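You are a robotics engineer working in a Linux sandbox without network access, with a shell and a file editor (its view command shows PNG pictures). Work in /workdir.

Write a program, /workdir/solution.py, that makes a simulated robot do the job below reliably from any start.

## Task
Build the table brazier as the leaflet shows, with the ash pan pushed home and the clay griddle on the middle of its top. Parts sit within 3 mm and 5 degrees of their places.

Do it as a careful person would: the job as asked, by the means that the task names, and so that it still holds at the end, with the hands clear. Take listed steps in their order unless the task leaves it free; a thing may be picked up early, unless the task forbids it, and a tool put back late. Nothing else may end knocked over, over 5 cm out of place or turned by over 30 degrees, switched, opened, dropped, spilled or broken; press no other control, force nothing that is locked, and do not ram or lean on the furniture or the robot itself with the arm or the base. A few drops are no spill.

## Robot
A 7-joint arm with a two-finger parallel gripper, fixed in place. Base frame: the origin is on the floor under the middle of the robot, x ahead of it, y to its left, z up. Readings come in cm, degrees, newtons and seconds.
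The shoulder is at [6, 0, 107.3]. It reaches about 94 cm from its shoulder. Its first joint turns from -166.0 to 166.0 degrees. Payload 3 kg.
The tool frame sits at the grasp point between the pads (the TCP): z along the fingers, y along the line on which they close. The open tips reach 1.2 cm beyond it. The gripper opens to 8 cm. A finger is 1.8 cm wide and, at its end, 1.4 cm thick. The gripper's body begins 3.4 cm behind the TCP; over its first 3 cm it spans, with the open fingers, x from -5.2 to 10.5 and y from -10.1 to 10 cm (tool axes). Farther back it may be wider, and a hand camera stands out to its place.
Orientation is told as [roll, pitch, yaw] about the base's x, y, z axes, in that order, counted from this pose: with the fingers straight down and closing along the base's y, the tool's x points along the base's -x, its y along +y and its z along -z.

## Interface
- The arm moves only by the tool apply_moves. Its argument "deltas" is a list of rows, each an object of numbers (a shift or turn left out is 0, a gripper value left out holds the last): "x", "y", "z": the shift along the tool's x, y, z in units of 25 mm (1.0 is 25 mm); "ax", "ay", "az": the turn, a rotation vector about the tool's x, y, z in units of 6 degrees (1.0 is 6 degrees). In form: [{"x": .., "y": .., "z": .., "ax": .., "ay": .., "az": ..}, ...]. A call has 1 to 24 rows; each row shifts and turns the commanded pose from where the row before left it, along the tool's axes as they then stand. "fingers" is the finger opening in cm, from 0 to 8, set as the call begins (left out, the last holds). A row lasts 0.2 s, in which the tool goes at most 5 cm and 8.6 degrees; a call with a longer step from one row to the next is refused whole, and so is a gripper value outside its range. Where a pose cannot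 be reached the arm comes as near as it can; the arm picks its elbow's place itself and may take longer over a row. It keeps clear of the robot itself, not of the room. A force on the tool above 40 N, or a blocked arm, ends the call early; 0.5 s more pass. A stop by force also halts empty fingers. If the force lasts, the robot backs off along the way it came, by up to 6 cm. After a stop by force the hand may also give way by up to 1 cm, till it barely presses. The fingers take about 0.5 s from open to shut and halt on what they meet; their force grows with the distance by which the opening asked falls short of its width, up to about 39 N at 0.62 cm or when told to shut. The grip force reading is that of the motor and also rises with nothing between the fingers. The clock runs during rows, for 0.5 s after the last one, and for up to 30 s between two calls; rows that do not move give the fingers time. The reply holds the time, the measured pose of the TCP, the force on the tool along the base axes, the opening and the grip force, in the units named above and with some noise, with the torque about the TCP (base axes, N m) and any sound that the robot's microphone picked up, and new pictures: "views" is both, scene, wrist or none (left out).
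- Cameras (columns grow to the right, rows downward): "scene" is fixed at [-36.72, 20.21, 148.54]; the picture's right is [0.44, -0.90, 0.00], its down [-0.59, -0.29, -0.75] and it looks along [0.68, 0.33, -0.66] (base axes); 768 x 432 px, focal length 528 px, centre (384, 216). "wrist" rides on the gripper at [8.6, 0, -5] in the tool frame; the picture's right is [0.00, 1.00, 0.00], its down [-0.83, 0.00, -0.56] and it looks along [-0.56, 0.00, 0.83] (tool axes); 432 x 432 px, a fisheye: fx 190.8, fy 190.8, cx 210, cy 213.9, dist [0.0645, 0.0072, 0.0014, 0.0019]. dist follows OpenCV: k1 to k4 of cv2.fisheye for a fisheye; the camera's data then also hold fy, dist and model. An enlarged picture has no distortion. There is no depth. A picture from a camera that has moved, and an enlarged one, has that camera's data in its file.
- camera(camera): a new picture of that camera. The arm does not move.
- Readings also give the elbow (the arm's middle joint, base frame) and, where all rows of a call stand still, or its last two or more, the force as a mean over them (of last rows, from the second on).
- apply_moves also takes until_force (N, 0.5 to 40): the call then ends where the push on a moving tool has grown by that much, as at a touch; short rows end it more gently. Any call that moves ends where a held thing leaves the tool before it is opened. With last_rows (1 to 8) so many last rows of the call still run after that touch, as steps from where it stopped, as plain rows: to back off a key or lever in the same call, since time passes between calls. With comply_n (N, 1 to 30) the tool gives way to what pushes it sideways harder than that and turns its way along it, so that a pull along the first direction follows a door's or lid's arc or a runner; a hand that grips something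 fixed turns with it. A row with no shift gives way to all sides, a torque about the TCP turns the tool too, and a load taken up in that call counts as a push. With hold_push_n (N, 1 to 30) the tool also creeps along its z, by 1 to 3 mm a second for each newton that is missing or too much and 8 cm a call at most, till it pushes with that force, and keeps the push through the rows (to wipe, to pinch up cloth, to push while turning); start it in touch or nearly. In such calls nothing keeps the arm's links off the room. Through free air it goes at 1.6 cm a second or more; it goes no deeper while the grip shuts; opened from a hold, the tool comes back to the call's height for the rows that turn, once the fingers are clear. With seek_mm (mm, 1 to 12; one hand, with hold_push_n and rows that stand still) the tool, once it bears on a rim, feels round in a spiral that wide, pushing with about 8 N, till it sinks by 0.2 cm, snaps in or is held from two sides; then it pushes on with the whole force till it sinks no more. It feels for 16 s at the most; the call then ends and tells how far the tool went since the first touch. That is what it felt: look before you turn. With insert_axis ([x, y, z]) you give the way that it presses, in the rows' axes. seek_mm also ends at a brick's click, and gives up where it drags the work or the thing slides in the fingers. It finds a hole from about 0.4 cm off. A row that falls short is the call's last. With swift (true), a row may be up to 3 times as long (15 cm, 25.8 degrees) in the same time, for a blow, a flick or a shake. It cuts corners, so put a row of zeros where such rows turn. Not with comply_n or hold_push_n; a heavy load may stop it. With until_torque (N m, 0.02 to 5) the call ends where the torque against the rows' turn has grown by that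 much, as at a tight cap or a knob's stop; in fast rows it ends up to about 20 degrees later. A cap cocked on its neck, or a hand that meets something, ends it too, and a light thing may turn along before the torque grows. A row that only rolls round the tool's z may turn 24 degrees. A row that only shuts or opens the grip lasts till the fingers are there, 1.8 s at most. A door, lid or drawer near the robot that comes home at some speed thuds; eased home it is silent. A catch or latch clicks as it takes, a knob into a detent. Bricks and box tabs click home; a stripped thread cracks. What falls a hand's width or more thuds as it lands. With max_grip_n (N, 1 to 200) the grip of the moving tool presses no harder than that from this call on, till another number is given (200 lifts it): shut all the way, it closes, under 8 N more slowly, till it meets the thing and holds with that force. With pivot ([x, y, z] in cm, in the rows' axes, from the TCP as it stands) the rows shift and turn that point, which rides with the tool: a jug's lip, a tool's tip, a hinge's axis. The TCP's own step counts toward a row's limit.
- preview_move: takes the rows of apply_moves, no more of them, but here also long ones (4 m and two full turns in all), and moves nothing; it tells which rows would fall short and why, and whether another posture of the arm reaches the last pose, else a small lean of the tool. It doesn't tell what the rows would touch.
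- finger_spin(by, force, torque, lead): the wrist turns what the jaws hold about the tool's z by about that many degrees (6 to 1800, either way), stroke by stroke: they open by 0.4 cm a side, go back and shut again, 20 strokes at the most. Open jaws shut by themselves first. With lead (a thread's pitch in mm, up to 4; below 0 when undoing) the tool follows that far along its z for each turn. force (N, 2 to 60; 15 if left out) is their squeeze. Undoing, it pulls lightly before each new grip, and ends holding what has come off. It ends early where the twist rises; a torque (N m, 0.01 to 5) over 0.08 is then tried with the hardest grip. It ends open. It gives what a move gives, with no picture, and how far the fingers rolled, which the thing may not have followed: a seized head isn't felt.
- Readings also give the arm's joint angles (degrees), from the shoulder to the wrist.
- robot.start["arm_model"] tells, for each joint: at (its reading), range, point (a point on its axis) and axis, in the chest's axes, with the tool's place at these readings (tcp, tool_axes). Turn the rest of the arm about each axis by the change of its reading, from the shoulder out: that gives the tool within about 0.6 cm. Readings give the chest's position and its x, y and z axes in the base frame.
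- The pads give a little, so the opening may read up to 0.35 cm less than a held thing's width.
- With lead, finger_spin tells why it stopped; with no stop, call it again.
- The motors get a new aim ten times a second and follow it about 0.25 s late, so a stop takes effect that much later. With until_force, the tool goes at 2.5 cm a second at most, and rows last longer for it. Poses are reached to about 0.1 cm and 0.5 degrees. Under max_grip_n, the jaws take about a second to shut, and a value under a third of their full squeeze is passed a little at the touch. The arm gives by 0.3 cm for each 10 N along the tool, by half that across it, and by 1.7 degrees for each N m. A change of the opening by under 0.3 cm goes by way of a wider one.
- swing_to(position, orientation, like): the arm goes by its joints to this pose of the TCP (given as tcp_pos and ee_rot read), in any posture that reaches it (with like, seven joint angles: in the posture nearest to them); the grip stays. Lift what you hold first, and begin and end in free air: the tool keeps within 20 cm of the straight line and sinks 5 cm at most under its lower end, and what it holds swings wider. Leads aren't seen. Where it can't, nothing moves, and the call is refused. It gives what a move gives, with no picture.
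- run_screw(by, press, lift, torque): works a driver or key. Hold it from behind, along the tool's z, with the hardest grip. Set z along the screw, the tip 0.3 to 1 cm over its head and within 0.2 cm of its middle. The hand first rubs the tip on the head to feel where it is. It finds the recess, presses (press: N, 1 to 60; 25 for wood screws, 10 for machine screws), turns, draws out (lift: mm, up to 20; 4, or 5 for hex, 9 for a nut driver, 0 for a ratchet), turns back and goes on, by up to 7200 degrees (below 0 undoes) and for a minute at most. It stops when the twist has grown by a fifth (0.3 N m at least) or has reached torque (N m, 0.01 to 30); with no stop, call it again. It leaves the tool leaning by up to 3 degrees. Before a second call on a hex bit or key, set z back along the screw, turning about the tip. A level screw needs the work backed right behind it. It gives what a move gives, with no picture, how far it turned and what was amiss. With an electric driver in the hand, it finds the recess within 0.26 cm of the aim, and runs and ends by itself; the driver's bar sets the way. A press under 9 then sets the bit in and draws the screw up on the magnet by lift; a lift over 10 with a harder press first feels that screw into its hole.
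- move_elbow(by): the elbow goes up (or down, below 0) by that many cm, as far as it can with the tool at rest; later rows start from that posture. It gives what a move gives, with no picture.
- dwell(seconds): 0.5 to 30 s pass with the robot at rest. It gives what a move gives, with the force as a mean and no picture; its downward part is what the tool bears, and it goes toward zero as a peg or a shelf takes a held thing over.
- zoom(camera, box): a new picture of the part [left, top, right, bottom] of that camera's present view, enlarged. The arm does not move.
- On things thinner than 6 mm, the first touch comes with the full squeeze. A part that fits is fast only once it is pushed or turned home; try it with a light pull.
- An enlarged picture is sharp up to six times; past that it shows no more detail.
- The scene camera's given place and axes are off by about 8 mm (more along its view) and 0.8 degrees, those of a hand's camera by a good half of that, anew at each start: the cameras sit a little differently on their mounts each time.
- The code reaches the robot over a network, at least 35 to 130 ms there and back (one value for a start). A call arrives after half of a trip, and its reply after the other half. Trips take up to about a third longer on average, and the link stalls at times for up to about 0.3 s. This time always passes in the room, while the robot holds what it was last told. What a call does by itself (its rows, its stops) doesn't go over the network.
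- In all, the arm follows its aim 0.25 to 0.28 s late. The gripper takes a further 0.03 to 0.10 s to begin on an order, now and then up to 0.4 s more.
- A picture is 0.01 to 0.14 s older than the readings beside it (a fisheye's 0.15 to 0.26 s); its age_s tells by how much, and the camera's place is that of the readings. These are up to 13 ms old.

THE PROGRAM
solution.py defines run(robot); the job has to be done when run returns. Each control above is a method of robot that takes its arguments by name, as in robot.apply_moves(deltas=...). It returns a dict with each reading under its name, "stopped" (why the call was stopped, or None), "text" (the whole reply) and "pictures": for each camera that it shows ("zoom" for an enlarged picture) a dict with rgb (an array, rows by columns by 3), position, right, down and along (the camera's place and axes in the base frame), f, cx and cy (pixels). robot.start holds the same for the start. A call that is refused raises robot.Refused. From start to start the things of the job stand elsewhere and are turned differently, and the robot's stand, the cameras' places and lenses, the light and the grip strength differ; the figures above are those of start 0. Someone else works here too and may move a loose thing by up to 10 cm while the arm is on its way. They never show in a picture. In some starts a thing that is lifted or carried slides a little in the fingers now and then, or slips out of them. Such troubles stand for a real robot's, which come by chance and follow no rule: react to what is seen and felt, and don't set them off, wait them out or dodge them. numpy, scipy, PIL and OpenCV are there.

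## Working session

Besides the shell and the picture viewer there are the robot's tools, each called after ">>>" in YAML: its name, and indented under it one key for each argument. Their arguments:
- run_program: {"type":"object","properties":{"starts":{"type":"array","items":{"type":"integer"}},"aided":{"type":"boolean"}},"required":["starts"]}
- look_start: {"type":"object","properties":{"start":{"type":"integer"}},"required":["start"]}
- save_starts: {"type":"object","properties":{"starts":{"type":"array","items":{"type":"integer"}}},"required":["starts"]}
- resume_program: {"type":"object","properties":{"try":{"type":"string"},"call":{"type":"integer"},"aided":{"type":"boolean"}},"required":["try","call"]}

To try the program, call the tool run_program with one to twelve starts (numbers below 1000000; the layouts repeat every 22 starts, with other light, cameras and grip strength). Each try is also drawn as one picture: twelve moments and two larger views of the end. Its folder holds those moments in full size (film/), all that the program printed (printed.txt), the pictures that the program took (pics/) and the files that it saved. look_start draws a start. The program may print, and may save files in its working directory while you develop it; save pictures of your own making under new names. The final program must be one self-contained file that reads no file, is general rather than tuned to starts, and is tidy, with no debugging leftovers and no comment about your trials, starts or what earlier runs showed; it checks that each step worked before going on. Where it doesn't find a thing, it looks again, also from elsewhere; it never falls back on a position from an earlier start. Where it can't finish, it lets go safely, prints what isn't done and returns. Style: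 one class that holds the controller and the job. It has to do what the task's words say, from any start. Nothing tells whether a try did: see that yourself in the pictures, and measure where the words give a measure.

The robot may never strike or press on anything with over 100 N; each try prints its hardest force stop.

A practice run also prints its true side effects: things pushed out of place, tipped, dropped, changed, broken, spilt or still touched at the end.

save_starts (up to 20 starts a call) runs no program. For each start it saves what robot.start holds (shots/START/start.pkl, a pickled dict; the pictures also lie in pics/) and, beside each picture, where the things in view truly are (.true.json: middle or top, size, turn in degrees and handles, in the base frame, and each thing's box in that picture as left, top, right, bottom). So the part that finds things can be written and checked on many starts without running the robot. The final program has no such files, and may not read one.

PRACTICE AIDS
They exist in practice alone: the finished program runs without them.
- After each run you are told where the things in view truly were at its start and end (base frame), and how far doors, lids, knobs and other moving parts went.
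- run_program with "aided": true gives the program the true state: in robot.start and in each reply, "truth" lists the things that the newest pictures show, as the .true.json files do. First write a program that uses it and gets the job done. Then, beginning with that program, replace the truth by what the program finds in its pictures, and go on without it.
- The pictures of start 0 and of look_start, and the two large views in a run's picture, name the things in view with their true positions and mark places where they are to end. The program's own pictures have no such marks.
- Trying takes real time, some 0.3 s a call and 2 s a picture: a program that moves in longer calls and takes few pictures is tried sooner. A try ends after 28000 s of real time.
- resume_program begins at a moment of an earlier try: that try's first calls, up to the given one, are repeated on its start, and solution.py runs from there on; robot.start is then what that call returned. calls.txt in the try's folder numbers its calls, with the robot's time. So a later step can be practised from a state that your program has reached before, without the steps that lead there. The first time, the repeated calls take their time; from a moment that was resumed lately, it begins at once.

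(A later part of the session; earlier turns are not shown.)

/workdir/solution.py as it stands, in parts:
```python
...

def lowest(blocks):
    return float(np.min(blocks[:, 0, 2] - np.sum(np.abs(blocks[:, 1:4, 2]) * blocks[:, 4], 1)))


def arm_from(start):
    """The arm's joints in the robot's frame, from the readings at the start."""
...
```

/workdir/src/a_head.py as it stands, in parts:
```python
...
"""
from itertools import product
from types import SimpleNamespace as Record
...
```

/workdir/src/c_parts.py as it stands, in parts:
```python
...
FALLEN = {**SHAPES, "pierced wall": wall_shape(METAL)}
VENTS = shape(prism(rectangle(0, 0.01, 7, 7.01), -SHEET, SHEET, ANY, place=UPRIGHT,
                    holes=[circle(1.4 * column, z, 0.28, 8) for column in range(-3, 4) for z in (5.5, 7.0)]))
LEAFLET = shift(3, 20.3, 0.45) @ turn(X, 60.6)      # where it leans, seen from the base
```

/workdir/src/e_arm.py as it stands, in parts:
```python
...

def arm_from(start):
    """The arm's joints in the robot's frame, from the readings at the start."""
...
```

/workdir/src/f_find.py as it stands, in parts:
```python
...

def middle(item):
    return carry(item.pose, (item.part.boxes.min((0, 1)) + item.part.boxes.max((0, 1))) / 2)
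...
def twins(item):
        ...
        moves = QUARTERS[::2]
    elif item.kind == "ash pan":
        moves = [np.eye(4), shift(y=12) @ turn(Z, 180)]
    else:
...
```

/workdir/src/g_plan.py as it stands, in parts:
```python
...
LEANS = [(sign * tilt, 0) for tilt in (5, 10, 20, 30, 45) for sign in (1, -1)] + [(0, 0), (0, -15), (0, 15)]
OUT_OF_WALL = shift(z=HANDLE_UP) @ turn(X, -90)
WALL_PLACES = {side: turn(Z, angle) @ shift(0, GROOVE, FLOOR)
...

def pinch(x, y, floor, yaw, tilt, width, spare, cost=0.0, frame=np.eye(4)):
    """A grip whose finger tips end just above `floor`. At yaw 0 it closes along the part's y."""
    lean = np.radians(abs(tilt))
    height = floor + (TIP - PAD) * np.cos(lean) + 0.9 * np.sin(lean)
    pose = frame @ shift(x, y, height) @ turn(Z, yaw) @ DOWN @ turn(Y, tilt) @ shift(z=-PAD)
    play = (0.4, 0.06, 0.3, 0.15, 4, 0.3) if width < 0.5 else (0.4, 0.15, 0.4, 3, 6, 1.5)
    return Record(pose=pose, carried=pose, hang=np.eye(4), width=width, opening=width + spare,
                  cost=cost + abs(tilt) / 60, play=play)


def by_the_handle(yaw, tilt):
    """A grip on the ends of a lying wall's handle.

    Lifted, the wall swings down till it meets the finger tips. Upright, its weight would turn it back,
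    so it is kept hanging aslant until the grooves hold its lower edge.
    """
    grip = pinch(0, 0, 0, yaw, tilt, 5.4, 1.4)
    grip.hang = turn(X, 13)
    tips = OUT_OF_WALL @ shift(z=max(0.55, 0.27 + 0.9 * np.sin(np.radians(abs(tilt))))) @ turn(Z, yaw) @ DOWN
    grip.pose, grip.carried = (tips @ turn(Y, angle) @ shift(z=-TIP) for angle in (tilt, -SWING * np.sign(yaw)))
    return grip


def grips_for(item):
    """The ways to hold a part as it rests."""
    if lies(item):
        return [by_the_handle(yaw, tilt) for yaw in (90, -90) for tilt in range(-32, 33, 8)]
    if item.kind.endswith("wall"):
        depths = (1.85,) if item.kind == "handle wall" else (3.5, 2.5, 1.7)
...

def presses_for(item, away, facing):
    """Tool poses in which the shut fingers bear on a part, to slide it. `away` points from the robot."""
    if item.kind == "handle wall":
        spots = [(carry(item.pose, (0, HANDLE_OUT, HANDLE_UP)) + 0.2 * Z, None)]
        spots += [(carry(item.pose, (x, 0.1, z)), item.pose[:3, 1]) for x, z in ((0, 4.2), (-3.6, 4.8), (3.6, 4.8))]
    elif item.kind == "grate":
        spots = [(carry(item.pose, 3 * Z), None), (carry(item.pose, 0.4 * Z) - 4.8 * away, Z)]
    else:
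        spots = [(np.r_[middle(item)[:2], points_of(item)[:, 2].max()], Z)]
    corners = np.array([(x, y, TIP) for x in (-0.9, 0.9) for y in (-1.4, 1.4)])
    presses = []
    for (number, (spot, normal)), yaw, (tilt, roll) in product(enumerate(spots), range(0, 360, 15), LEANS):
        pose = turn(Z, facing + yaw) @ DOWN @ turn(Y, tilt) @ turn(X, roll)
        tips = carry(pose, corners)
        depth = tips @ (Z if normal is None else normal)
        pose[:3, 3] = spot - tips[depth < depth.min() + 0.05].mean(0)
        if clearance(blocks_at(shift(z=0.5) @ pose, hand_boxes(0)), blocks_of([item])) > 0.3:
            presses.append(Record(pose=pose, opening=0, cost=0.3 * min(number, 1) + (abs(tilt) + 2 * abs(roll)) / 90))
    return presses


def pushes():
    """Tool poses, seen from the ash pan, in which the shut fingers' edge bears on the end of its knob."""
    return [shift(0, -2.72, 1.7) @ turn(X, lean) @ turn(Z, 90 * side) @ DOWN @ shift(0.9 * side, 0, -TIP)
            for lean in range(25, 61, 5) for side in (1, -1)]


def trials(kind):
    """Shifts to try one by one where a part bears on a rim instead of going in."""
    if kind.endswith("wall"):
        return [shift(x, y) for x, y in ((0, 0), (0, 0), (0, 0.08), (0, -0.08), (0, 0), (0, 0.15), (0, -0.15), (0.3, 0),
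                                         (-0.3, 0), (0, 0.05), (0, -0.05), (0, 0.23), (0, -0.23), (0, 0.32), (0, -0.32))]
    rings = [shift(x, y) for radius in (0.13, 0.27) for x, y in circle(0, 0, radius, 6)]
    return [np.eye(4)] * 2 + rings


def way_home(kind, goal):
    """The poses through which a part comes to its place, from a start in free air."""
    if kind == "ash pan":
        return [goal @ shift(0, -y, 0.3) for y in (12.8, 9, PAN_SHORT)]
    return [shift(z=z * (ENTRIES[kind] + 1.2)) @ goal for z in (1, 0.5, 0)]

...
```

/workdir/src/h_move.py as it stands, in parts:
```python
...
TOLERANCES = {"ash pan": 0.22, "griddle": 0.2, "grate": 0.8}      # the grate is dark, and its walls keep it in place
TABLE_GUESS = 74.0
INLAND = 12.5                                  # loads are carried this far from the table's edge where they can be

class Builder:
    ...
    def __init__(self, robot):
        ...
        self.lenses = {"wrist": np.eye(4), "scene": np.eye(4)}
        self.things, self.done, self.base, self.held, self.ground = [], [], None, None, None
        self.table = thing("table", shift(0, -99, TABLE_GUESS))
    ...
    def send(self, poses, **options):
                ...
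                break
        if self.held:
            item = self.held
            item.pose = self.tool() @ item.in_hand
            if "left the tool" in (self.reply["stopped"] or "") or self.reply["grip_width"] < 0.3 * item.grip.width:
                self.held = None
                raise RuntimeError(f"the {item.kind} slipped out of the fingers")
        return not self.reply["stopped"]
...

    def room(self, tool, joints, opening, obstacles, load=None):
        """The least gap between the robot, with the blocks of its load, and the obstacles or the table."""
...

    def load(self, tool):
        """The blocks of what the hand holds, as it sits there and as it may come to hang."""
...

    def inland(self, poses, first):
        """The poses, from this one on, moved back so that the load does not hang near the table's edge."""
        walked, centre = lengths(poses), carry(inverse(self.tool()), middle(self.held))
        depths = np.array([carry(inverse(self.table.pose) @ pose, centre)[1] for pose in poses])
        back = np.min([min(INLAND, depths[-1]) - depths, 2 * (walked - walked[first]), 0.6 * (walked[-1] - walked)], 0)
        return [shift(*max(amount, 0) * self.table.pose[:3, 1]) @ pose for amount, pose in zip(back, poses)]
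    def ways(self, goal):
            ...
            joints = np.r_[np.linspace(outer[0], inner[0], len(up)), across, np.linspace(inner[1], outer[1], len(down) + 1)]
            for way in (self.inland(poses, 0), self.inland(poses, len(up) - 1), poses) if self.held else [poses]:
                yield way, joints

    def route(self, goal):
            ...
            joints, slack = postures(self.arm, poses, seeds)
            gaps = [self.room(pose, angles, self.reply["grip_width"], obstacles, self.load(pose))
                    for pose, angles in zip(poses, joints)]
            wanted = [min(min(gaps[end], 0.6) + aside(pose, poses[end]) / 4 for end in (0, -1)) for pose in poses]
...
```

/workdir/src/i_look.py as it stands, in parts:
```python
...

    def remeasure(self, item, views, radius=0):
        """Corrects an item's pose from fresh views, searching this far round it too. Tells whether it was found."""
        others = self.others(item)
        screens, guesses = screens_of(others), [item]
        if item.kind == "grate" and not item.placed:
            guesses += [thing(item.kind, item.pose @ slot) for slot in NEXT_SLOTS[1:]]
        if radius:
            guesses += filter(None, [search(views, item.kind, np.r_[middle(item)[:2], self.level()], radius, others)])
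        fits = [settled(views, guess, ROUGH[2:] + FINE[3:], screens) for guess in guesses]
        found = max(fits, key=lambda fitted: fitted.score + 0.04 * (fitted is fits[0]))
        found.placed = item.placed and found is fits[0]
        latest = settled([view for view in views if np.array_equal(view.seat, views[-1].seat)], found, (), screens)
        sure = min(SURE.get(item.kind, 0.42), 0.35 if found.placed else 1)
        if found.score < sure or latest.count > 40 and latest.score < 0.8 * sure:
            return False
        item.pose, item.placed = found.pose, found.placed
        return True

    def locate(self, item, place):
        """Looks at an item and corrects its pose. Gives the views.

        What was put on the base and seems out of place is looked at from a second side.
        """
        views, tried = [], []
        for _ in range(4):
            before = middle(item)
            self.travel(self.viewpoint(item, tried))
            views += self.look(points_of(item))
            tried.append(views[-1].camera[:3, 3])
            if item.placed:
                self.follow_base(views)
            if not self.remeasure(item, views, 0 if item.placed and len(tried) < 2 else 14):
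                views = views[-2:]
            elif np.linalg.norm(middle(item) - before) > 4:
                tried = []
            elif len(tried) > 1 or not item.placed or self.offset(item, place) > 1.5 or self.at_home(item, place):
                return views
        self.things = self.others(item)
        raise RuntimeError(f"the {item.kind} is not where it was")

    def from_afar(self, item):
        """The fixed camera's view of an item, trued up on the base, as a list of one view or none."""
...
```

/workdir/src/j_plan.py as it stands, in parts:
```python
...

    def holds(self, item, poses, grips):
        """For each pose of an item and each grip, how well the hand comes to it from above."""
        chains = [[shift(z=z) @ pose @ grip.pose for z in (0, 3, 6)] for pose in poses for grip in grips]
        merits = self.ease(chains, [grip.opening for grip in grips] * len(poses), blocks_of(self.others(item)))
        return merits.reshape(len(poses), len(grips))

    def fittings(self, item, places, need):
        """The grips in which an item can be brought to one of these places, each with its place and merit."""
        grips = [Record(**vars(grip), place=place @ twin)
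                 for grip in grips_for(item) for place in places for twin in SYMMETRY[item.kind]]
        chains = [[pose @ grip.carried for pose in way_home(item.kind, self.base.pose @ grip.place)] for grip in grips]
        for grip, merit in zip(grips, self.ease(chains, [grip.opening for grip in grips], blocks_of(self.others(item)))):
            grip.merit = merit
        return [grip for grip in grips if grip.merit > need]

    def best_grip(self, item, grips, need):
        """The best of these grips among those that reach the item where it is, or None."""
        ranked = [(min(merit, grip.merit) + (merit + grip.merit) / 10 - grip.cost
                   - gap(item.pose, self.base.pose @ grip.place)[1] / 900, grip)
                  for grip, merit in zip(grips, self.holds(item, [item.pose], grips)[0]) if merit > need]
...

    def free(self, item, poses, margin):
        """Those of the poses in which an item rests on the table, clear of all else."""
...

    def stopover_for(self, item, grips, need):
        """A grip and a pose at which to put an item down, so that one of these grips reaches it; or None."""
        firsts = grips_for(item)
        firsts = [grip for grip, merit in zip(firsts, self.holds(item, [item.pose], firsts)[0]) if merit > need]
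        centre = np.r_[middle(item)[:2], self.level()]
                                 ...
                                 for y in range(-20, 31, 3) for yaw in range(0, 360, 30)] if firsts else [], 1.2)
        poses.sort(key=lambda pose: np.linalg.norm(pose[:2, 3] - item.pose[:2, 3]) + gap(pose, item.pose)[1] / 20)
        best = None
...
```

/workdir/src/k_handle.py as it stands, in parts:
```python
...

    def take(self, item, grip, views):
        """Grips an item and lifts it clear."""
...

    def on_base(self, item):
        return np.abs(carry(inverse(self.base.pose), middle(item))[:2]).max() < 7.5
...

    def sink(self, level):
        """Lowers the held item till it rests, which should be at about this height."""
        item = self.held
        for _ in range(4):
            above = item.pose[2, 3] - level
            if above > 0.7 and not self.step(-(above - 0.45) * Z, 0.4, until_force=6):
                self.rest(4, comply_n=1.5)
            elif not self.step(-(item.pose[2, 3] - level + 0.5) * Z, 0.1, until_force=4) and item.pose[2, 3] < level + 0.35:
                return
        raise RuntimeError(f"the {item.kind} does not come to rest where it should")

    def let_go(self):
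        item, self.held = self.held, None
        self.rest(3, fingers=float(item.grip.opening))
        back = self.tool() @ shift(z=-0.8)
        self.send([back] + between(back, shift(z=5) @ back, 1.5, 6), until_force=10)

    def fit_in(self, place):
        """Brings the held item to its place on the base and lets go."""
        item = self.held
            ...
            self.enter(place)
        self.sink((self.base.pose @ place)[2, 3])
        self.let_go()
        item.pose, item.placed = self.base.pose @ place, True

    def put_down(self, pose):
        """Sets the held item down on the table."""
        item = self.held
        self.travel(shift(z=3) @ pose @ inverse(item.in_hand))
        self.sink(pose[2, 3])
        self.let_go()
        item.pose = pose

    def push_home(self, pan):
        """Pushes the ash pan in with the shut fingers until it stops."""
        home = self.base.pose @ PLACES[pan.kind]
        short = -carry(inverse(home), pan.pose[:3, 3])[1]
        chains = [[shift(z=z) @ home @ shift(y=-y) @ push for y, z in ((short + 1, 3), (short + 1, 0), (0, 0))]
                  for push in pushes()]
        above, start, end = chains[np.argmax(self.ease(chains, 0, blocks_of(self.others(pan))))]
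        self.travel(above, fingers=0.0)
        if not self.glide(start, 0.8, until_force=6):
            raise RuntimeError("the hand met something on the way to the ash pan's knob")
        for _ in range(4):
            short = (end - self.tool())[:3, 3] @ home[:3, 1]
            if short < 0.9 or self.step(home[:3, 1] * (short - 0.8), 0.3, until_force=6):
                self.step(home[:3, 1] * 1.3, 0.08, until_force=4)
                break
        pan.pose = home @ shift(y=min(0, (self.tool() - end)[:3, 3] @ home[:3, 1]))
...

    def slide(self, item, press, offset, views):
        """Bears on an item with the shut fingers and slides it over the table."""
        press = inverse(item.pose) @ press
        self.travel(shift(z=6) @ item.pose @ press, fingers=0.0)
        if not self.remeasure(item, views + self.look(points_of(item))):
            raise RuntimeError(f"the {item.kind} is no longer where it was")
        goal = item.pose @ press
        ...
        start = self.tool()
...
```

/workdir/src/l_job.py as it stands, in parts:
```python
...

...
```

```bash
cd /workdir/work; python3 - <<'E'
from ed import *
cut('c','VENTS = shape(','LEAFLET = ','''VENTS = shape(*[prism(circle(1.4 * column, z, 0.28, 8)[::-1], -SHEET, SHEET, ANY, place=UPRIGHT)
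                for column in range(-3, 4) for z in (5.5, 7.0)])
''')
sub('f','''            angle = min(np.arctan2(away, WALL_HEIGHT - foot), 1.5) if np.hypot(away, WALL_HEIGHT - foot) < WALL_HEIGHT \\
                else np.arcsin(away / WALL_HEIGHT)
''','''            angle = max(np.arctan2(away, WALL_HEIGHT - foot), np.arcsin(away / WALL_HEIGHT))
''')
sub('f','''def middle(item):''','''def become(item, other):
    item.part, item.pose, item.placed, item.fallen = other.part, other.pose, other.placed, other.fallen


def middle(item):''')
# ---- grips
cut('g','def pinch(','def by_the_handle','''def pinch(x, y, floor, yaw, tilt, width, spare, cost=0.0, frame=np.eye(4)):
    """A grip whose finger tips end just above `floor`. At yaw 0 it closes along the part's y.

    The open hand comes to `pose`, from above or for the last `run_in` cm along its fingers. It then feels
    `feel` cm deeper, or goes through the poses of `scoop`, and shuts. Lifted, it holds the part in `carried`.
    The part hangs by `hang` on its way, and is let go `short` cm above its place.
    """
    lean = np.radians(abs(tilt))
    height = floor + (TIP - PAD) * np.cos(lean) + 0.9 * np.sin(lean)
    pose = frame @ shift(x, y, height) @ turn(Z, yaw) @ DOWN @ turn(Y, tilt) @ shift(z=-PAD)
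    play = (0.4, 0.06, 0.3, 0.15, 4, 0.3) if width < 0.5 else (0.4, 0.15, 0.4, 3, 6, 1.5)
    return Record(pose=pose, carried=pose, run_in=0, feel=0, scoop=[], hang=np.eye(4), short=0, width=width,
                  opening=width + spare, release=width + spare, cost=cost + abs(tilt) / 60, play=play)


def approach(grip, pose):
    """The tool poses by which the open hand comes to its grip on a part that has this pose."""
    goal = pose @ grip.pose
    near = goal @ shift(z=-grip.run_in) if grip.run_in else shift(z=2.5) @ goal
    return [shift(z=3.5) @ near, near, goal]


def roomy(grips, item):
    """Those of the grips in which the hand's body keeps clear of the part itself."""
    return [grip for grip in grips if clearance(blocks_at(grip.carried, HAND), blocks_at(np.eye(4), item.part.boxes)) > 0.3]


''')
cut('g','def grips_for','    if item.kind == "ash pan":\n        return [pinch(0, -1.6','''def scooping(grip, edge, span, upper, angle, opening):
    """The grip, made by putting one open finger under an edge and raising the wall by this angle about the far one."""
    def raised(degrees):
        return edge @ shift(z=-span) @ turn(X, -upper * degrees) @ shift(z=span) @ inverse(edge)

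    last = raised(angle) @ grip.carried
    rises = np.linspace(0, max(angle - np.degrees(np.arcsin((opening / 2 - SHEET) / span)), 0), 4)
    track = np.array([carry(raised(rise), edge[:3, 3]) for rise in rises])
    scoop = [shift(*point - track[-1]) @ last for point in track] if angle else []
    start = shift(*-0.4 * upper * raised(angle)[:3, 1]) @ scoop[0] if angle else last
    return Record(**{**vars(grip), "pose": start, "scoop": scoop, "run_in": 2.4, "opening": opening,
                     "cost": grip.cost + angle / 120 + 0.3 * (opening < 2)})


def by_the_rim(item):
    """Grips on the top and side edges of a fallen wall. Held by its side, it slides the last way down its grooves."""
    edges = [(shift(x, 0, WALL_HEIGHT), WALL_HEIGHT, (0, 25, -25), abs(x) / 12) for x in (0, 2.4, -2.4, 4.7, -4.7)]
    edges += [(shift(6.3 * side, 0, z) @ turn(Y, 90 * side), 12.6, (0, 25, -25, 50, -50), 0.6 + (8 - z) / 4)
              for side in (1, -1) for z in (7.8, 6, 4)]
    grips = []
    for edge, span, tilts, cost in edges:
        for grip in roomy([pinch(0, 0, -1.85, yaw, tilt, 0.2, 1.1, cost, edge) for yaw in (0, 180) for tilt in tilts], item):
            if span > WALL_HEIGHT:
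                grip.short = PIN_TOP + 0.4 - FLOOR - lowest(blocks_at(grip.carried, hand_boxes(1.3)[len(HAND):]))
            grips += [scooping(grip, edge, span, np.sign(item.pose[2, 1]), angle, opening) for angle, opening in SCOOPS
                      if grip.short < 8.2]
    return grips


def by_the_notch(item):
    """Grips from the notch to the top edge of a draught wall that lies flat."""
    flat = shift(z=6) @ turn(X, -90 * np.sign(item.pose[2, 1]))
    grips = [pinch(x, 0, 0.35, yaw, 0, 6.0, 1.4, abs(x) / 8, flat) for x in (0, 2.5, -2.5) for yaw in (0, 180)]
    return [Record(**{**vars(grip), "feel": 0.8}) for grip in grips]


def grips_for(item):
    """The ways to hold a part as it rests."""
    if item.kind.endswith("wall"):
        grips = by_the_rim(item) if item.fallen else []
        if item.kind == "handle wall" and lies(item) and item.pose[2, 1] > 0.5:
            grips += [by_the_handle(yaw, tilt) for yaw in (90, -90) for tilt in range(-32, 33, 8)]
        elif not item.fallen:
            depths = (1.85,) if item.kind == "handle wall" else (3.5, 2.5, 1.7)
            grips += roomy([pinch(0, 0, WALL_HEIGHT - depth, yaw, tilt, 0.2, 1.1, (3.5 - depth) / 2)
                            for depth in depths for yaw in (0, 180) for tilt in range(-30, 31, 10)], item)
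        return grips
''')
sub('g','OUT_OF_WALL = ','SCOOPS = ((0, 1.4), (0, 2.6), (15, 3), (30, 5), (30, 8), (45, 8), (60, 8))      # angle and opening\nOUT_OF_WALL = ')
cut('g','def presses_for','def pushes','''def presses_for(item, away, facing):
    """Tool poses in which the shut fingers bear on a part, to slide it. `away` points from the robot."""
    if item.kind == "handle wall" and item.pose[2, 1] > 0:
        spots = [(carry(item.pose, (0, HANDLE_OUT, HANDLE_UP)) + 0.2 * Z, None)]
        spots += [(carry(item.pose, (x, SHEET, z)), item.pose[:3, 1]) for x, z in ((0, 4.2), (-3.6, 4.8), (3.6, 4.8))]
    elif item.kind == "grate":
        spots = [(carry(item.pose, 3 * Z), None), (carry(item.pose, 0.4 * Z) - 4.8 * away, Z)]
    else:
        up = np.sign(item.pose[2, 1])
        spots = [(carry(item.pose, (x, up * SHEET, z)), up * item.pose[:3, 1]) for x, z in ((0, 5.3), (-2.5, 5.3), (2.5, 5.3))]
    corners = np.array([(x, y, TIP) for x in (-0.9, 0.9) for y in (-1.4, 1.4)])
    presses = []
    for (number, (spot, normal)), yaw, (tilt, roll) in product(enumerate(spots), range(0, 360, 15), LEANS):
        pose = turn(Z, facing + yaw) @ DOWN @ turn(Y, tilt) @ turn(X, roll)
        tips = carry(pose, corners)
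        depth = tips @ (Z if normal is None else normal)
        pose[:3, 3] = spot - tips[depth < depth.min() + 0.05].mean(0)
        if clearance(blocks_at(shift(z=0.5) @ pose, hand_boxes(0)), blocks_of([item])) > 0.3:
            presses.append(bearing(pose, 0.3 * min(number, 1) + (abs(tilt) + 2 * abs(roll)) / 90))
    return presses


def bearing(pose, cost, way=None):
    """A pose of the shut fingers to slide a part from: on it, or beside it if they are to push it this way."""
    return Record(pose=pose, way=way, run_in=0, scoop=[], opening=0, cost=cost)


def shoves_for(item, way):
    """Tool poses from which the shut fingers push a leaning wall lengthwise."""
    points, shoves = points_of(item), []
    for drop, yaw, lean in product((0.6, 1.2, 1.8, 2.6, 3.4), (0, 90, 180, 270), (0, 20, 40)):
        band = points[np.abs(points[:, 2] - points[:, 2].max() + drop) < 0.3]
        for spot, off in product(band[np.argsort(band @ way)[:1]], (0, 0.5, -0.5)):
            pose = turn(Z, heading(way)) @ turn(Y, -lean) @ turn(Z, yaw) @ DOWN
            pose[:3, 3] = spot + off * np.cross(Z, way) + (TIP - 0.9) * Z
            blocks = lambda back: blocks_at(shift(*-back * way) @ pose, hand_boxes(0))
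            back = next((back for back in np.arange(0.8, 4, 0.2) if clearance(blocks(back), blocks_of([item])) > 0.5), None)
            if back and clearance(blocks(back - 1.2)[len(HAND):], blocks_of([item])) < -0.2:
                shoves.append(bearing(shift(*-back * way) @ pose, abs(drop - 2.6) / 6 + lean / 90 + abs(off) / 2, way))
    return shoves


''')
sub('g','''def way_home(kind, goal):
    """The poses through which a part comes to its place, from a start in free air."""''','''def way_home(kind, goal, short=0):
    """The poses through which a part comes to its place, or this far above it, from a start in free air."""''')
sub('g','shift(z=z * (ENTRIES[kind] + 1.2)) @ goal','shift(z=max(z * (ENTRIES[kind] + 1.2), short)) @ goal')
sub('e','def arm_from','''def lowest(blocks):
    return float(np.min(blocks[:, 0, 2] - np.sum(np.abs(blocks[:, 1:4, 2]) * blocks[:, 4], 1)))


def arm_from''')
# ---- moving
cut('h','    def room(self','    def load(self','''    def hand_room(self, tool, opening, obstacles):
        """The least gap between the hand and the obstacles or the table, which the fingers may come close to."""
        hand, table = blocks_at(tool, hand_boxes(opening)), blocks_of([self.table])
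        body = clearance(hand[:len(HAND)], np.r_[obstacles, table])
        return body if body < -3 else min(body, clearance(hand[len(HAND):], obstacles), clearance(hand[len(HAND):], table) + 0.6)

    def arm_room(self, joints, obstacles, load=None):
        """The least gap between the wrist, with the blocks of its load, and the obstacles or the table."""
        solid = np.r_[obstacles, blocks_of([self.table])]
        return min(clearance(wrist_blocks(self.arm, joints), solid) - 0.5, 4 if load is None else clearance(load, solid))

    def ease(self, chains, openings, obstacles):
        """For chains of tool poses: how well the robot fits in at the worst of each; it does above 0.3."""
        merits = np.full(len(chains), 1.5)
        for n, opening in enumerate(np.broadcast_to(openings, len(chains))):
            for tool in chains[n][::-1]:
                if merits[n] > 0:
                    merits[n] = min(merits[n], self.hand_room(tool, opening, obstacles))
        stops = [(n, tool) for n in np.flatnonzero(merits > 0) for tool in chains[n]]
        if stops:
            owners, (joints, slack) = [n for n, _ in stops], postures(self.arm, [tool for _, tool in stops])
            np.minimum.at(merits, owners, slack / 12)
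            for n, angles in zip(owners, joints):
                if merits[n] > 0:
                    merits[n] = min(merits[n], self.arm_room(angles, obstacles))
        return merits

''')
sub('h','''            gaps = [self.room(pose, angles, self.reply["grip_width"], obstacles, self.load(pose))
''','''            gaps = [min(self.hand_room(pose, self.reply["grip_width"], obstacles), self.arm_room(angles, obstacles, self.load(pose)))
''')
sub('h','[min(INLAND, depths[-1]) - depths,','[INLAND - depths,')
sub('h','''INLAND = 12.5                                  # loads are carried this far from the table's edge where they can be''','''INLAND = 17.0                                  # the front wall, raised at the table's edge, could fall over it''')
sub('h','''            for way in (self.inland(poses, 0), self.inland(poses, len(up) - 1), poses) if self.held else [poses]:
                yield way, joints
''','''            if self.held and self.held.kind == "draught wall":
                yield self.inland(poses), joints
                if top < high + 5:
                    continue
            yield poses, joints
''')
sub('h','''    def inland(self, poses, first):
        """The poses, from this one on, moved back so that the load does not hang near the table's edge."""''','''    def inland(self, poses):
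        """The poses, moved back so that the load does not hang near the table's edge."""''')
sub('h','2 * (walked - walked[first])','2 * walked')
sub('h','''                self.held = None
                raise''','''                self.held, self.dropped = None, item
                raise''')
sub('h','self.things, self.done, self.base, self.held, self.ground = [], [], None, None, None','self.things, self.done = [], []\n        self.base = self.held = self.dropped = self.ground = None')
# ---- planning
cut('j','    def holds(self','    def best_grip','''    def holds(self, item, poses, grips):
        """For each pose of an item and each grip, how well the hand comes to it."""
        chains = [[pose @ last for last in grip.scoop[-1:]] + approach(grip, pose) for pose in poses for grip in grips]
        merits = self.ease(chains, [grip.opening for grip in grips] * len(poses), blocks_of(self.others(item)))
        return merits.reshape(len(poses), len(grips))

    def fittings(self, item, places):
        """The grips on an item, each with one of these places and how well it brings the item there."""
        grips = [Record(**vars(grip), place=place @ twin)
                 for grip in grips_for(item) for place in places for twin in SYMMETRY[item.kind]]
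        chains = np.array([[pose @ grip.carried for pose in way_home(item.kind, self.base.pose @ grip.place, grip.short)]
                           for grip in grips])
        _, firsts, alike = np.unique(chains.round(3), axis=0, return_index=True, return_inverse=True)
        merits = self.ease(chains[firsts], [grips[n].release for n in firsts], blocks_of(self.others(item)))
        for grip, merit in zip(grips, merits[alike.ravel()]):
            grip.merit = merit
        return grips

''')
cut('j','    def free(self','    def stopover_for','''    def borne(self, item, pose):
        """Would the table, or the rack if the item lies on that, bear it in this pose?"""
        centre = carry(pose @ inverse(item.pose), middle(item))
        if lowest(blocks_at(pose, item.part.boxes)) > self.level() + 1.5:
            return any(np.all(np.abs(carry(inverse(rack.pose), centre)[:2]) < (5.8, 4.6)) for rack in self.things if rack.kind == "rack")
        return (cv2.pointPolygonTest(self.ground, tuple(centre[:2]), True) > 3
                or item.fallen and abs(carry(inverse(self.base.pose), centre)[0]) < 42
                and 2 < carry(inverse(self.table.pose), centre)[1] < 12)

    def free(self, item, poses, margin):
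        """Those of the poses in which an item is borne and clear of all else."""
        obstacles = blocks_of(self.others(item))
        return [pose for pose in poses
                if self.borne(item, pose) and clearance(blocks_at(pose, item.part.boxes), obstacles) > margin]

    def slide_for(self, item, grips, need):
        """The shortest slide that brings an item within reach of one of the grips: a press and a shift, or None."""
        obstacles = blocks_of(self.others(item))
        leans = item.fallen and item.kind.endswith("wall") and abs(item.pose[2, 1]) < 0.9
        if leans:
            ways, steps = [sign * unit(np.cross(item.pose[:3, 1], Z)) for sign in (1, -1)], np.arange(2, 4.6, 0.5)
            presses = [shove for way in ways for shove in shoves_for(item, way)]
        else:
            ways, steps = [self.base.pose[:3, :3] @ turn(Z, angle)[:3, 0] for angle in range(0, 360, 15)], np.arange(2, 27, 2)
            presses = presses_for(item, outward(self.arm, item.pose), heading(self.base.pose[:3, 0]))
        for press, merit in zip(presses, self.holds(item, [np.eye(4)], presses)[0]):
            press.merit = min(merit, 1) - press.cost if merit > need else -9
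        presses = sorted((press for press in presses if press.merit > -9), key=lambda press: -press.merit)[:80]
        margin, best = min(0.8, clearance(blocks_of([item]), obstacles)) - 0.2, (-9, None)
        grips = list({grip.pose.tobytes(): grip for grip in grips}.values())
        costs = np.array([grip.cost for grip in grips]) - min(grip.cost for grip in grips)
        for length in steps if presses else ():
            poses = [shift(*length * way) @ item.pose for way in ways]
            kept = [clearance(blocks_at(pose, item.part.boxes), obstacles) > margin - 0.2 if leans
                    else bool(self.free(item, [pose], margin)) for pose in poses]
            ways, poses = list(compress(ways, kept)), list(compress(poses, kept))
            if not ways or best[0] > 1.2 - length / 20:
                break
            merits = self.holds(item, poses, grips)
            merits = np.where(merits > need, np.minimum(merits, 1.2) - costs / 2, -9).max(1)
            for n in np.argsort(-merits)[:4]:
                if merits[n] - length / 20 > best[0] + 0.01:
                    fitting = [press for press in presses if press.way is None or press.way is ways[n]]
                    chains = [[shift(*part * length * ways[n]) @ press.pose for part in (1, 0.66, 0.33)] for press in fitting]
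                    usable = np.flatnonzero(self.ease(chains, 0, obstacles) > need)
                    if len(usable):
                        best = merits[n] - length / 20, (fitting[usable[0]], length * ways[n])
        return best[1]

    def resting_places(self, item):
        """Poses in which an item can be put down: a wall flat on the rack, all else on the table."""
        if item.kind.endswith("wall"):
            flat = shift(z=RACK_TOP + SHEET + 0.05) @ turn(X, 90 * np.sign(item.pose[2, 1])) @ shift(z=-WALL_HEIGHT / 2)
            return self.free(item, [rack.pose @ shift(x, y) @ turn(Z, yaw) @ flat for rack in self.things if rack.kind == "rack"
                                    for x in (0, 2.8, -2.8, 5.5, -5.5) for y in (0, 4.4, -4.4) for yaw in range(0, 360, 45)], 0)
        rest = RESTS[item.kind][0][0]
        return self.free(item, [self.base.pose @ shift(x, y) @ turn(Z, yaw) @ rest for x in range(-40, 51, 3)
                                for y in range(-20, 31, 3) for yaw in range(0, 360, 30)], 1.2)

''')
cut('j','        firsts = grips_for(item)\n','        poses.sort(','''        firsts = by_the_notch(item) if item.kind.endswith("wall") else grips_for(item)
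        firsts = [grip for grip, merit in zip(firsts, self.holds(item, [item.pose], firsts)[0]) if merit > need]
        poses = self.resting_places(item) if firsts else []
''')
sub('a','from itertools import product','from itertools import compress, product')
# ---- handling
cut('k','    def take(self','    def on_base','''    def come_to(self, item, grip, views):
        """Brings the hand above its place at an item, and looks once more. Gives the rest of the way."""
        self.travel(approach(grip, item.pose)[0], fingers=float(grip.opening))
        if not self.remeasure(item, views + self.look(points_of(item))):
            raise RuntimeError(f"the {item.kind} is no longer where it was")
        return approach(grip, item.pose)[1:]

    def take(self, item, grip, views):
        """Grips an item and lifts it clear."""
        near, goal = self.come_to(item, grip, views)
        if not (self.glide(near, until_force=6) and self.step(goal[:3, 3] - self.tool()[:3, 3], 0.4, until_force=5)):
            raise RuntimeError(f"the hand met something on the way to the {item.kind}")
        if grip.feel:
            self.glide(goal @ shift(z=grip.feel), 0.1, until_force=3)
        if grip.scoop:
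            goal, self.dropped = item.pose @ grip.scoop[-1], item
            self.send(paced([self.tool()] + [item.pose @ pose for pose in grip.scoop], 0.3, 3), until_force=10)
            for opening in np.arange(grip.opening - 1.2, 0.6, -1.2):
                self.rest(fingers=float(opening))
        self.rest(4, fingers=0.0)
        if not max(0.3 * grip.width, grip.width - 0.5) < self.reply["grip_width"] < grip.width + 0.3:
            raise RuntimeError(f"the fingers did not get the {item.kind}")
        off = inverse(goal) @ self.tool()
        kept = np.r_[off[:3, 3], rotation_vector(off)] * (1, 0, 1, 0, 1, 0)
        height = ENTRIES[item.kind] + 1.2 if self.on_base(item) else 6 if gap(grip.hang, np.eye(4))[1] > 1 else 3
        unsure = item.fallen or grip.width > 0.5
        become(item, thing(item.kind, item.pose))
        self.held, self.dropped, item.grip, item.source = item, None, grip, self.tool()
        item.in_hand = inverse(grip.carried @ nudge(kept))
        if not self.step(height * Z, 0.5, until_force=15):
            raise RuntimeError(f"the {item.kind} did not come free")
        if unsure:
            self.sight(over_base=False)

''')
cut('k','    def sink(self','    def fit_in','''    def sink(self, level):
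        """Lowers the held item till it rests. Tells whether it does so at about this height."""
        item, stalls = self.held, 0
        while stalls < 3:
            above = item.pose[2, 3] - level
            if above > 0.7 and not self.step(-(above - 0.45) * Z, 0.4, until_force=6):
                self.rest(4, comply_n=1.5)
            elif not self.step(-(item.pose[2, 3] - level + 0.5) * Z, 0.1, until_force=4) and item.pose[2, 3] < level + 0.35:
                return True
            stalls += item.pose[2, 3] - level > above - 0.4 or item.pose[2, 3] < level
        return False

    def let_go(self):
        item, self.held = self.held, None
        self.rest(3, fingers=float(item.grip.release))
        back = self.tool() @ shift(z=-(2.2 if item.grip.short else 0.8))
        self.send([back] + between(back, shift(z=5) @ back, 1.5, 6), until_force=10)

''')
sub('k','''        self.sink((self.base.pose @ place)[2, 3])
        self.let_go()
''','''        level = (self.base.pose @ place)[2, 3]
        if item.grip.short:
            self.step((level + item.grip.short - item.pose[2, 3]) * Z, 0.3, until_force=5)
        elif not self.sink(level) and not item.kind.endswith("wall"):
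            raise RuntimeError(f"the {item.kind} does not come to rest where it should")
        self.let_go()
''')
cut('k','    def put_down','    def push_home','''    def put_down(self, pose):
        """Sets the held item down on the table or on the rack."""
        item = self.held
        self.travel(shift(z=3) @ pose @ inverse(item.in_hand))
        self.sink(pose[2, 3])
        self.let_go()
        become(item, thing(item.kind, pose, item.kind.endswith("wall")))

    def put_back(self):
        """Lowers the held item where it was taken, or else where it is, till it touches, and lets go."""
        item = self.held
        try:
            if self.on_base(item):
                self.step(max(self.level() + PIN_TOP + 0.5 - item.pose[2, 3], 0) * Z, 0.5, until_force=15)
            self.travel(shift(z=4) @ item.source)
        except RuntimeError as mishap:
            print(mishap)
        if self.held:
            self.step((self.level() - lowest(blocks_of([item])) - 0.3) * Z, 0.3, until_force=4)
            self.let_go()
            self.dropped = item

''')
cut('k','    def slide(self','        item.pose = shift(*(self.tool()[:2, 3] - start','''    def slide(self, item, press, offset, views):
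        """Slides an item with the shut fingers, bearing on it or pushing it from the side."""
        _, goal = self.come_to(item, Record(**{**vars(press), "pose": inverse(item.pose) @ press.pose}), views)
        if not self.glide(shift(z=0.6 * (press.way is None)) @ goal, 0.8, until_force=5):
            raise RuntimeError(f"the hand met something on the way to the {item.kind}")
        if press.way is not None:
            self.step(0.6 * press.way, 0.3, until_force=6)
        elif self.step(-1.1 * Z, 0.1, until_force=4) or self.tool()[2, 3] > goal[2, 3] + 0.4:
            raise RuntimeError(f"the fingers did not come to bear on the {item.kind}")
        else:
            self.step(-0.55 * Z, 0.1)
        start = self.tool()
        self.step(offset, 0.4, until_force=15 if press.way is None else 6)
''')
sub('k','''        self.step(4 * Z, 1.0)
''','''        if press.way is not None:
            self.step(-0.7 * press.way)
        self.step(4 * Z, 1.0, until_force=10)
''')
# ---- job
cut('l','        for need in (0.7, 0.3, 0.1):','    def choose','''        options = [self.fittings(item, [goal]) for goal in goals]
        for need in (0.7, 0.3, 0.1):
            usable = [[grip for grip in grips if grip.merit > need] for grips in options]
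            for grips in filter(None, usable):
                grip = self.best_grip(item, grips, need)
                if grip:
                    self.take(item, grip, views)
                    return self.fit_in(grip.place)
            grips = sum(usable, [])
            slides = item.kind == "grate" and not self.on_base(item) or lies(item) or item.fallen and item.kind.endswith("wall")
            slide = grips and slides and self.slide_for(item, grips, need)
            if slide:
                return self.slide(item, *slide, views)
            stopover = grips and item.kind not in ("pierced wall", "handle wall") and self.stopover_for(item, grips, need)
            if stopover:
                self.take(item, stopover[0], views)
                return self.put_down(stopover[1])
        raise RuntimeError(f"the hand cannot get at the {item.kind}")

''')
cut('l','    def recover(self','    def build','''    def recover(self):
        """Frees the hand after a mishap, and looks for what may have fallen."""
        if self.held:
            self.put_back()
        else:
            self.step(4 * Z, 0.8, until_force=10, fingers=min(8.0, self.reply["grip_width"] + 1.5))

    def install(self, kind, place):
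        """Works until a part of this kind is seen to sit in its place. Tells whether it does."""
        upset = False
        for _ in range(14):
            try:
                if upset:
                    upset = False
                    self.recover()
                if self.dropped:
                    self.find_again()
                item = self.choose(kind)
                if item is None:
                    print(f"the {kind} is nowhere to be seen")
                    break
                views = self.locate(item, place)
                if self.at_home(item, place):
                    self.base.part, self.things = joined(self.base.part, item.part, place), self.others(item)
                    self.done.append(kind)
                    return True
                self.advance(item, place, views)
            except (RuntimeError, self.robot.Refused) as mishap:
                print(mishap)
                upset = True
        return False

''')
sub('l','''        if len(self.done) < len(STEPS):
''','''        if self.held:
            self.put_back()
        if len(self.done) < len(STEPS):
''')
sub('l','''        """Frees the hand after a mishap, and looks for what may have fallen."""''','''        """Frees the hand after a mishap."""''')
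# ---- looking
cut('i','    def remeasure(self','    def from_afar','''    def remeasure(self, item, views, radius=0):
        """Corrects an item's pose from fresh views, searching this far round it too. Tells whether it was found."""
        others = self.others(item)
        screens, guesses = screens_of(others), [item]
        if item.kind == "grate" and not item.placed:
            guesses += [thing(item.kind, item.pose @ slot, item.fallen) for slot in NEXT_SLOTS[1:]]
        if radius:
            guesses += filter(None, [search(views, item.kind, np.r_[middle(item)[:2], self.level()], radius, others)])
        fits = [settled(views, guess, ROUGH[2:] + FINE[3:], screens) for guess in guesses]
        found = max(fits, key=lambda fitted: fitted.score + 0.04 * (fitted is fits[0]))
        found.placed = item.placed and found is fits[0]
        latest = settled([view for view in views if np.array_equal(view.seat, views[-1].seat)], found, (), screens)
        sure = min(SURE.get(item.kind, 0.42), 0.35 if found.placed else 1)
        if found.score < sure or latest.count > 40 and latest.score < 0.8 * sure:
            return False
        become(item, found)
        return True

    def locate(self, item, place):
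        """Looks at an item and corrects its pose. Gives the views.

        What has fallen, or was put on the base and seems out of place, is looked at from a second side.
        """
        views, tried = [], []
        for _ in range(4):
            before = middle(item)
            self.travel(self.viewpoint(item, tried))
            views += self.look(points_of(item))
            tried.append(views[-1].camera[:3, 3])
            if item.placed:
                self.follow_base(views)
            if item.fallen and len(tried) < 2:
                continue
            if not self.remeasure(item, views, 0 if item.placed and len(tried) < 2 else 14):
                views = views[-2:]
            elif np.linalg.norm(middle(item) - before) > 4:
                tried = []
            elif len(tried) > 1 or not item.placed or self.offset(item, place) > 1.5 or self.at_home(item, place):
                return views
        self.dropped = item
        raise RuntimeError(f"the {item.kind} is not where it was")

    def find_again(self):
        """Looks round for the item that has fallen or is lost, however it may lie now, and at what it may have moved."""
        item, self.dropped = self.dropped, None
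        self.things, views = self.others(item), []
        centre = np.r_[middle(item)[:2], self.level()]
        for stances, radius in zip(SEARCH_STANCES, (14, 24)):
            views += self.look_round(centre + 5 * Z, stances)
            self.follow_base(views)
            for other in self.others(self.base):
                if np.linalg.norm(middle(other) - centre) < 20 and other.kind in KIT:
                    self.remeasure(other, views)
            others = self.others()
            found = [search(views, item.kind, centre, radius, others), search_fallen(views, item.kind, centre, radius, others)]
            for place in (place for kind, place in STEPS[len(self.done):][:2] if kind == item.kind):
                guess = thing(item.kind, self.base.pose @ place @ shift(y=-PAN_SHORT * (item.kind == "ash pan")))
                guess.placed = True
                found.append(settled(views, guess, ROUGH[1:] + FINE[3:], screens_of(others)))
                found[-1].placed = True
            best = max(filter(None, found), key=lambda fitted: fitted.score - 0.05 * fitted.fallen, default=None)
            if best and best.score > SURE.get(item.kind, 0.42) + 0.1 * (radius < 20):
                self.things.append(best)
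                return

''')
sub('h','TABLE_GUESS = ','''SEARCH_STANCES = (((26, 0, 85), (26, -70, 60), (26, 70, 60)), ((34, 0, 55), (32, -120, 70), (32, 120, 70), (36, 30, 80)))
TABLE_GUESS = ''')
sub('/workdir/work/debug.py',"_wrap('slide', before=lambda s, it, press, off, *a: _log('SLIDE', it.kind, _rel(press @ DOWN), off.round(1)))","""_wrap('slide', before=lambda s, it, press, off, *a: _log('SLIDE', it.kind, _rel(press.pose @ DOWN), (off @ s.base.pose[:3, :3]).round(1), 'shove' * (press.way is not None)))
_ALL = [[]]
_wrap('look_round', after=lambda s, c, r, *a, **k: _ALL[0].extend(r))
def _again(s):
    _log('AGAIN call', _CALLS[0]); pickle.dump(_state(s), open('state%d.pkl' % _CALLS[0], 'wb')); _ALL[0] = []; return s.dropped
_wrap('find_again', before=_again, after=lambda s, c, r: _log('FOUND', *['%s %.2f %s fallen %s placed %s %s' % (t.kind, t.score, _rel(t.pose), t.fallen, t.placed, _err(t)) for t in s.things[-1:] if t.kind == c.kind], _save('again', _ALL[0], s.things)))""")
sub('/workdir/work/debug.py',"_log('TAKE', it.kind, _rel(grip.pose @ DOWN, np.eye(4))))","_log('TAKE', it.kind, _rel(grip.carried @ DOWN, np.eye(4)), 'open', grip.opening, 'scoop %.0f short %.1f' % (gap(grip.pose, grip.carried)[1], grip.short)))")
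sub('/workdir/work/debug.py',"'base', 'held', 'scene',","'base', 'held', 'dropped', 'scene',")
sub('/workdir/work/debug.py',"held=[t is b.held for t in b.things],","held=[t is b.held for t in b.things], dropped=[t is b.dropped for t in b.things],")
sub('/workdir/work/debug.py',"b.things = [Record(part=SHAPES[t['kind']],","b.things = [Record(part=(FALLEN if t.get('fallen') else SHAPES)[t['kind']],")
sub('/workdir/work/debug.py',"            b.base = b.things[0];","            b.dropped = next((t for t, d in zip(b.things, st.get('dropped', [hasattr(t, 'origin') for t in b.things])) if d), None)\n            b.base = b.things[0];")
E
cat > e11.py <<'E'
from off import *
import os
for d in sys.argv[1:]:
    b,views=builder(d+'/d*_drop.pkl'); kind=pickle.load(open(d+'/drop.pkl','rb'))['kind']; it=thing(kind,pickle.load(open(d+'/found.pkl','rb')),True); b.things.append(it)
    B=inverse(b.base.pose); log=[]
    class Stop(Exception): pass
    def take(item,grip,views):
        log.append('TAKE %s open %.1f scoop %.0f short %.1f merit %.1f'%(rel(grip.carried@DOWN),grip.opening,gap(grip.pose,grip.carried)[1],grip.short,b.holds(item,[item.pose],[grip])[0,0]))
        if not grip.feel: raise Stop
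    def slide(item,press,off,views): log.append('SLIDE %s %s'%((B[:3,:3]@off).round(1),'shove'*(press.way is not None))); item.pose=shift(*off)@item.pose
    def put_down(pose): log.append('PUT '+rel(B@pose)); it.pose=pose
    b.take,b.slide,b.put_down=take,slide,put_down; t=time.time()
    try:
        for _ in range(3): b.advance(it,STEPS[len(b.done)][1],[])
    except Stop: pass
    except RuntimeError as e: log.append(str(e))
    print(d[-11:],kind[:5],'%.0f'%slant(it.pose[:3,2]),'%.0fs'%(time.time()-t),*log,flush=True)
E
python3 e11.py ../runs/032_start1 ../runs/033_start{10,11,12,13,15,3,4,5,7,9}
```

```text
/032_start1 pierc 48 4s SLIDE [-2.   0.1 -0. ] shove TAKE (5.88 0.00 8.03 | 0.0 -40.0 180.0) open 8.0 scoop 60 short 3.9 merit 1.0
033_start10 pierc 90 6s SLIDE [-1.7 -1.  -0. ]  TAKE (-4.70 0.00 8.30 | 0.0 -0.0 0.0) open 5.0 scoop 30 short 0.0 merit 0.2
033_start11 pierc 24 5s TAKE (5.88 0.00 8.03 | 0.0 40.0 0.0) open 8.0 scoop 60 short 3.9 merit 0.3
033_start12 pierc 49 5s SLIDE [-4.5 -0.3  0. ] shove TAKE (-5.87 -0.00 7.93 | -0.0 65.0 180.0) open 5.0 scoop 30 short 3.9 merit 1.4
033_start13 handl 1 0s TAKE (0.00 -0.00 8.30 | 0.0 -0.0 180.0) open 1.4 scoop 0 short 0.0 merit 1.3
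033_start15 handl 96 0s TAKE (-0.00 1.55 7.38 | -0.0 60.0 90.0) open 6.8 scoop 30 short 0.0 merit 0.8
/033_start3 pierc 24 6s SLIDE [-2.   0.1  0. ] shove TAKE (-5.88 -0.00 8.03 | 0.0 40.0 180.0) open 8.0 scoop 60 short 3.9 merit 1.2
/033_start4 pierc 110 10s the hand cannot get at the pierced wall
/033_start5 pierc 3 5s SLIDE [ 3.   0.1 -0. ] shove TAKE (5.87 0.00 7.93 | 0.0 65.0 0.0) open 2.6 scoop 0 short 3.9 merit 1.1
/033_start7 handl 90 5s SLIDE [2.  3.5 0. ]  TAKE (-0.00 1.55 7.38 | -0.0 60.0 90.0) open 6.8 scoop 46 short 0.0 merit 0.8
/033_start9 draug 89 18s SLIDE [ 1.9 -0.5 -0. ]  TAKE (5.87 0.00 7.93 | 0.0 -65.0 180.0) open 8.0 scoop 60 short 3.9 merit 0.6
```

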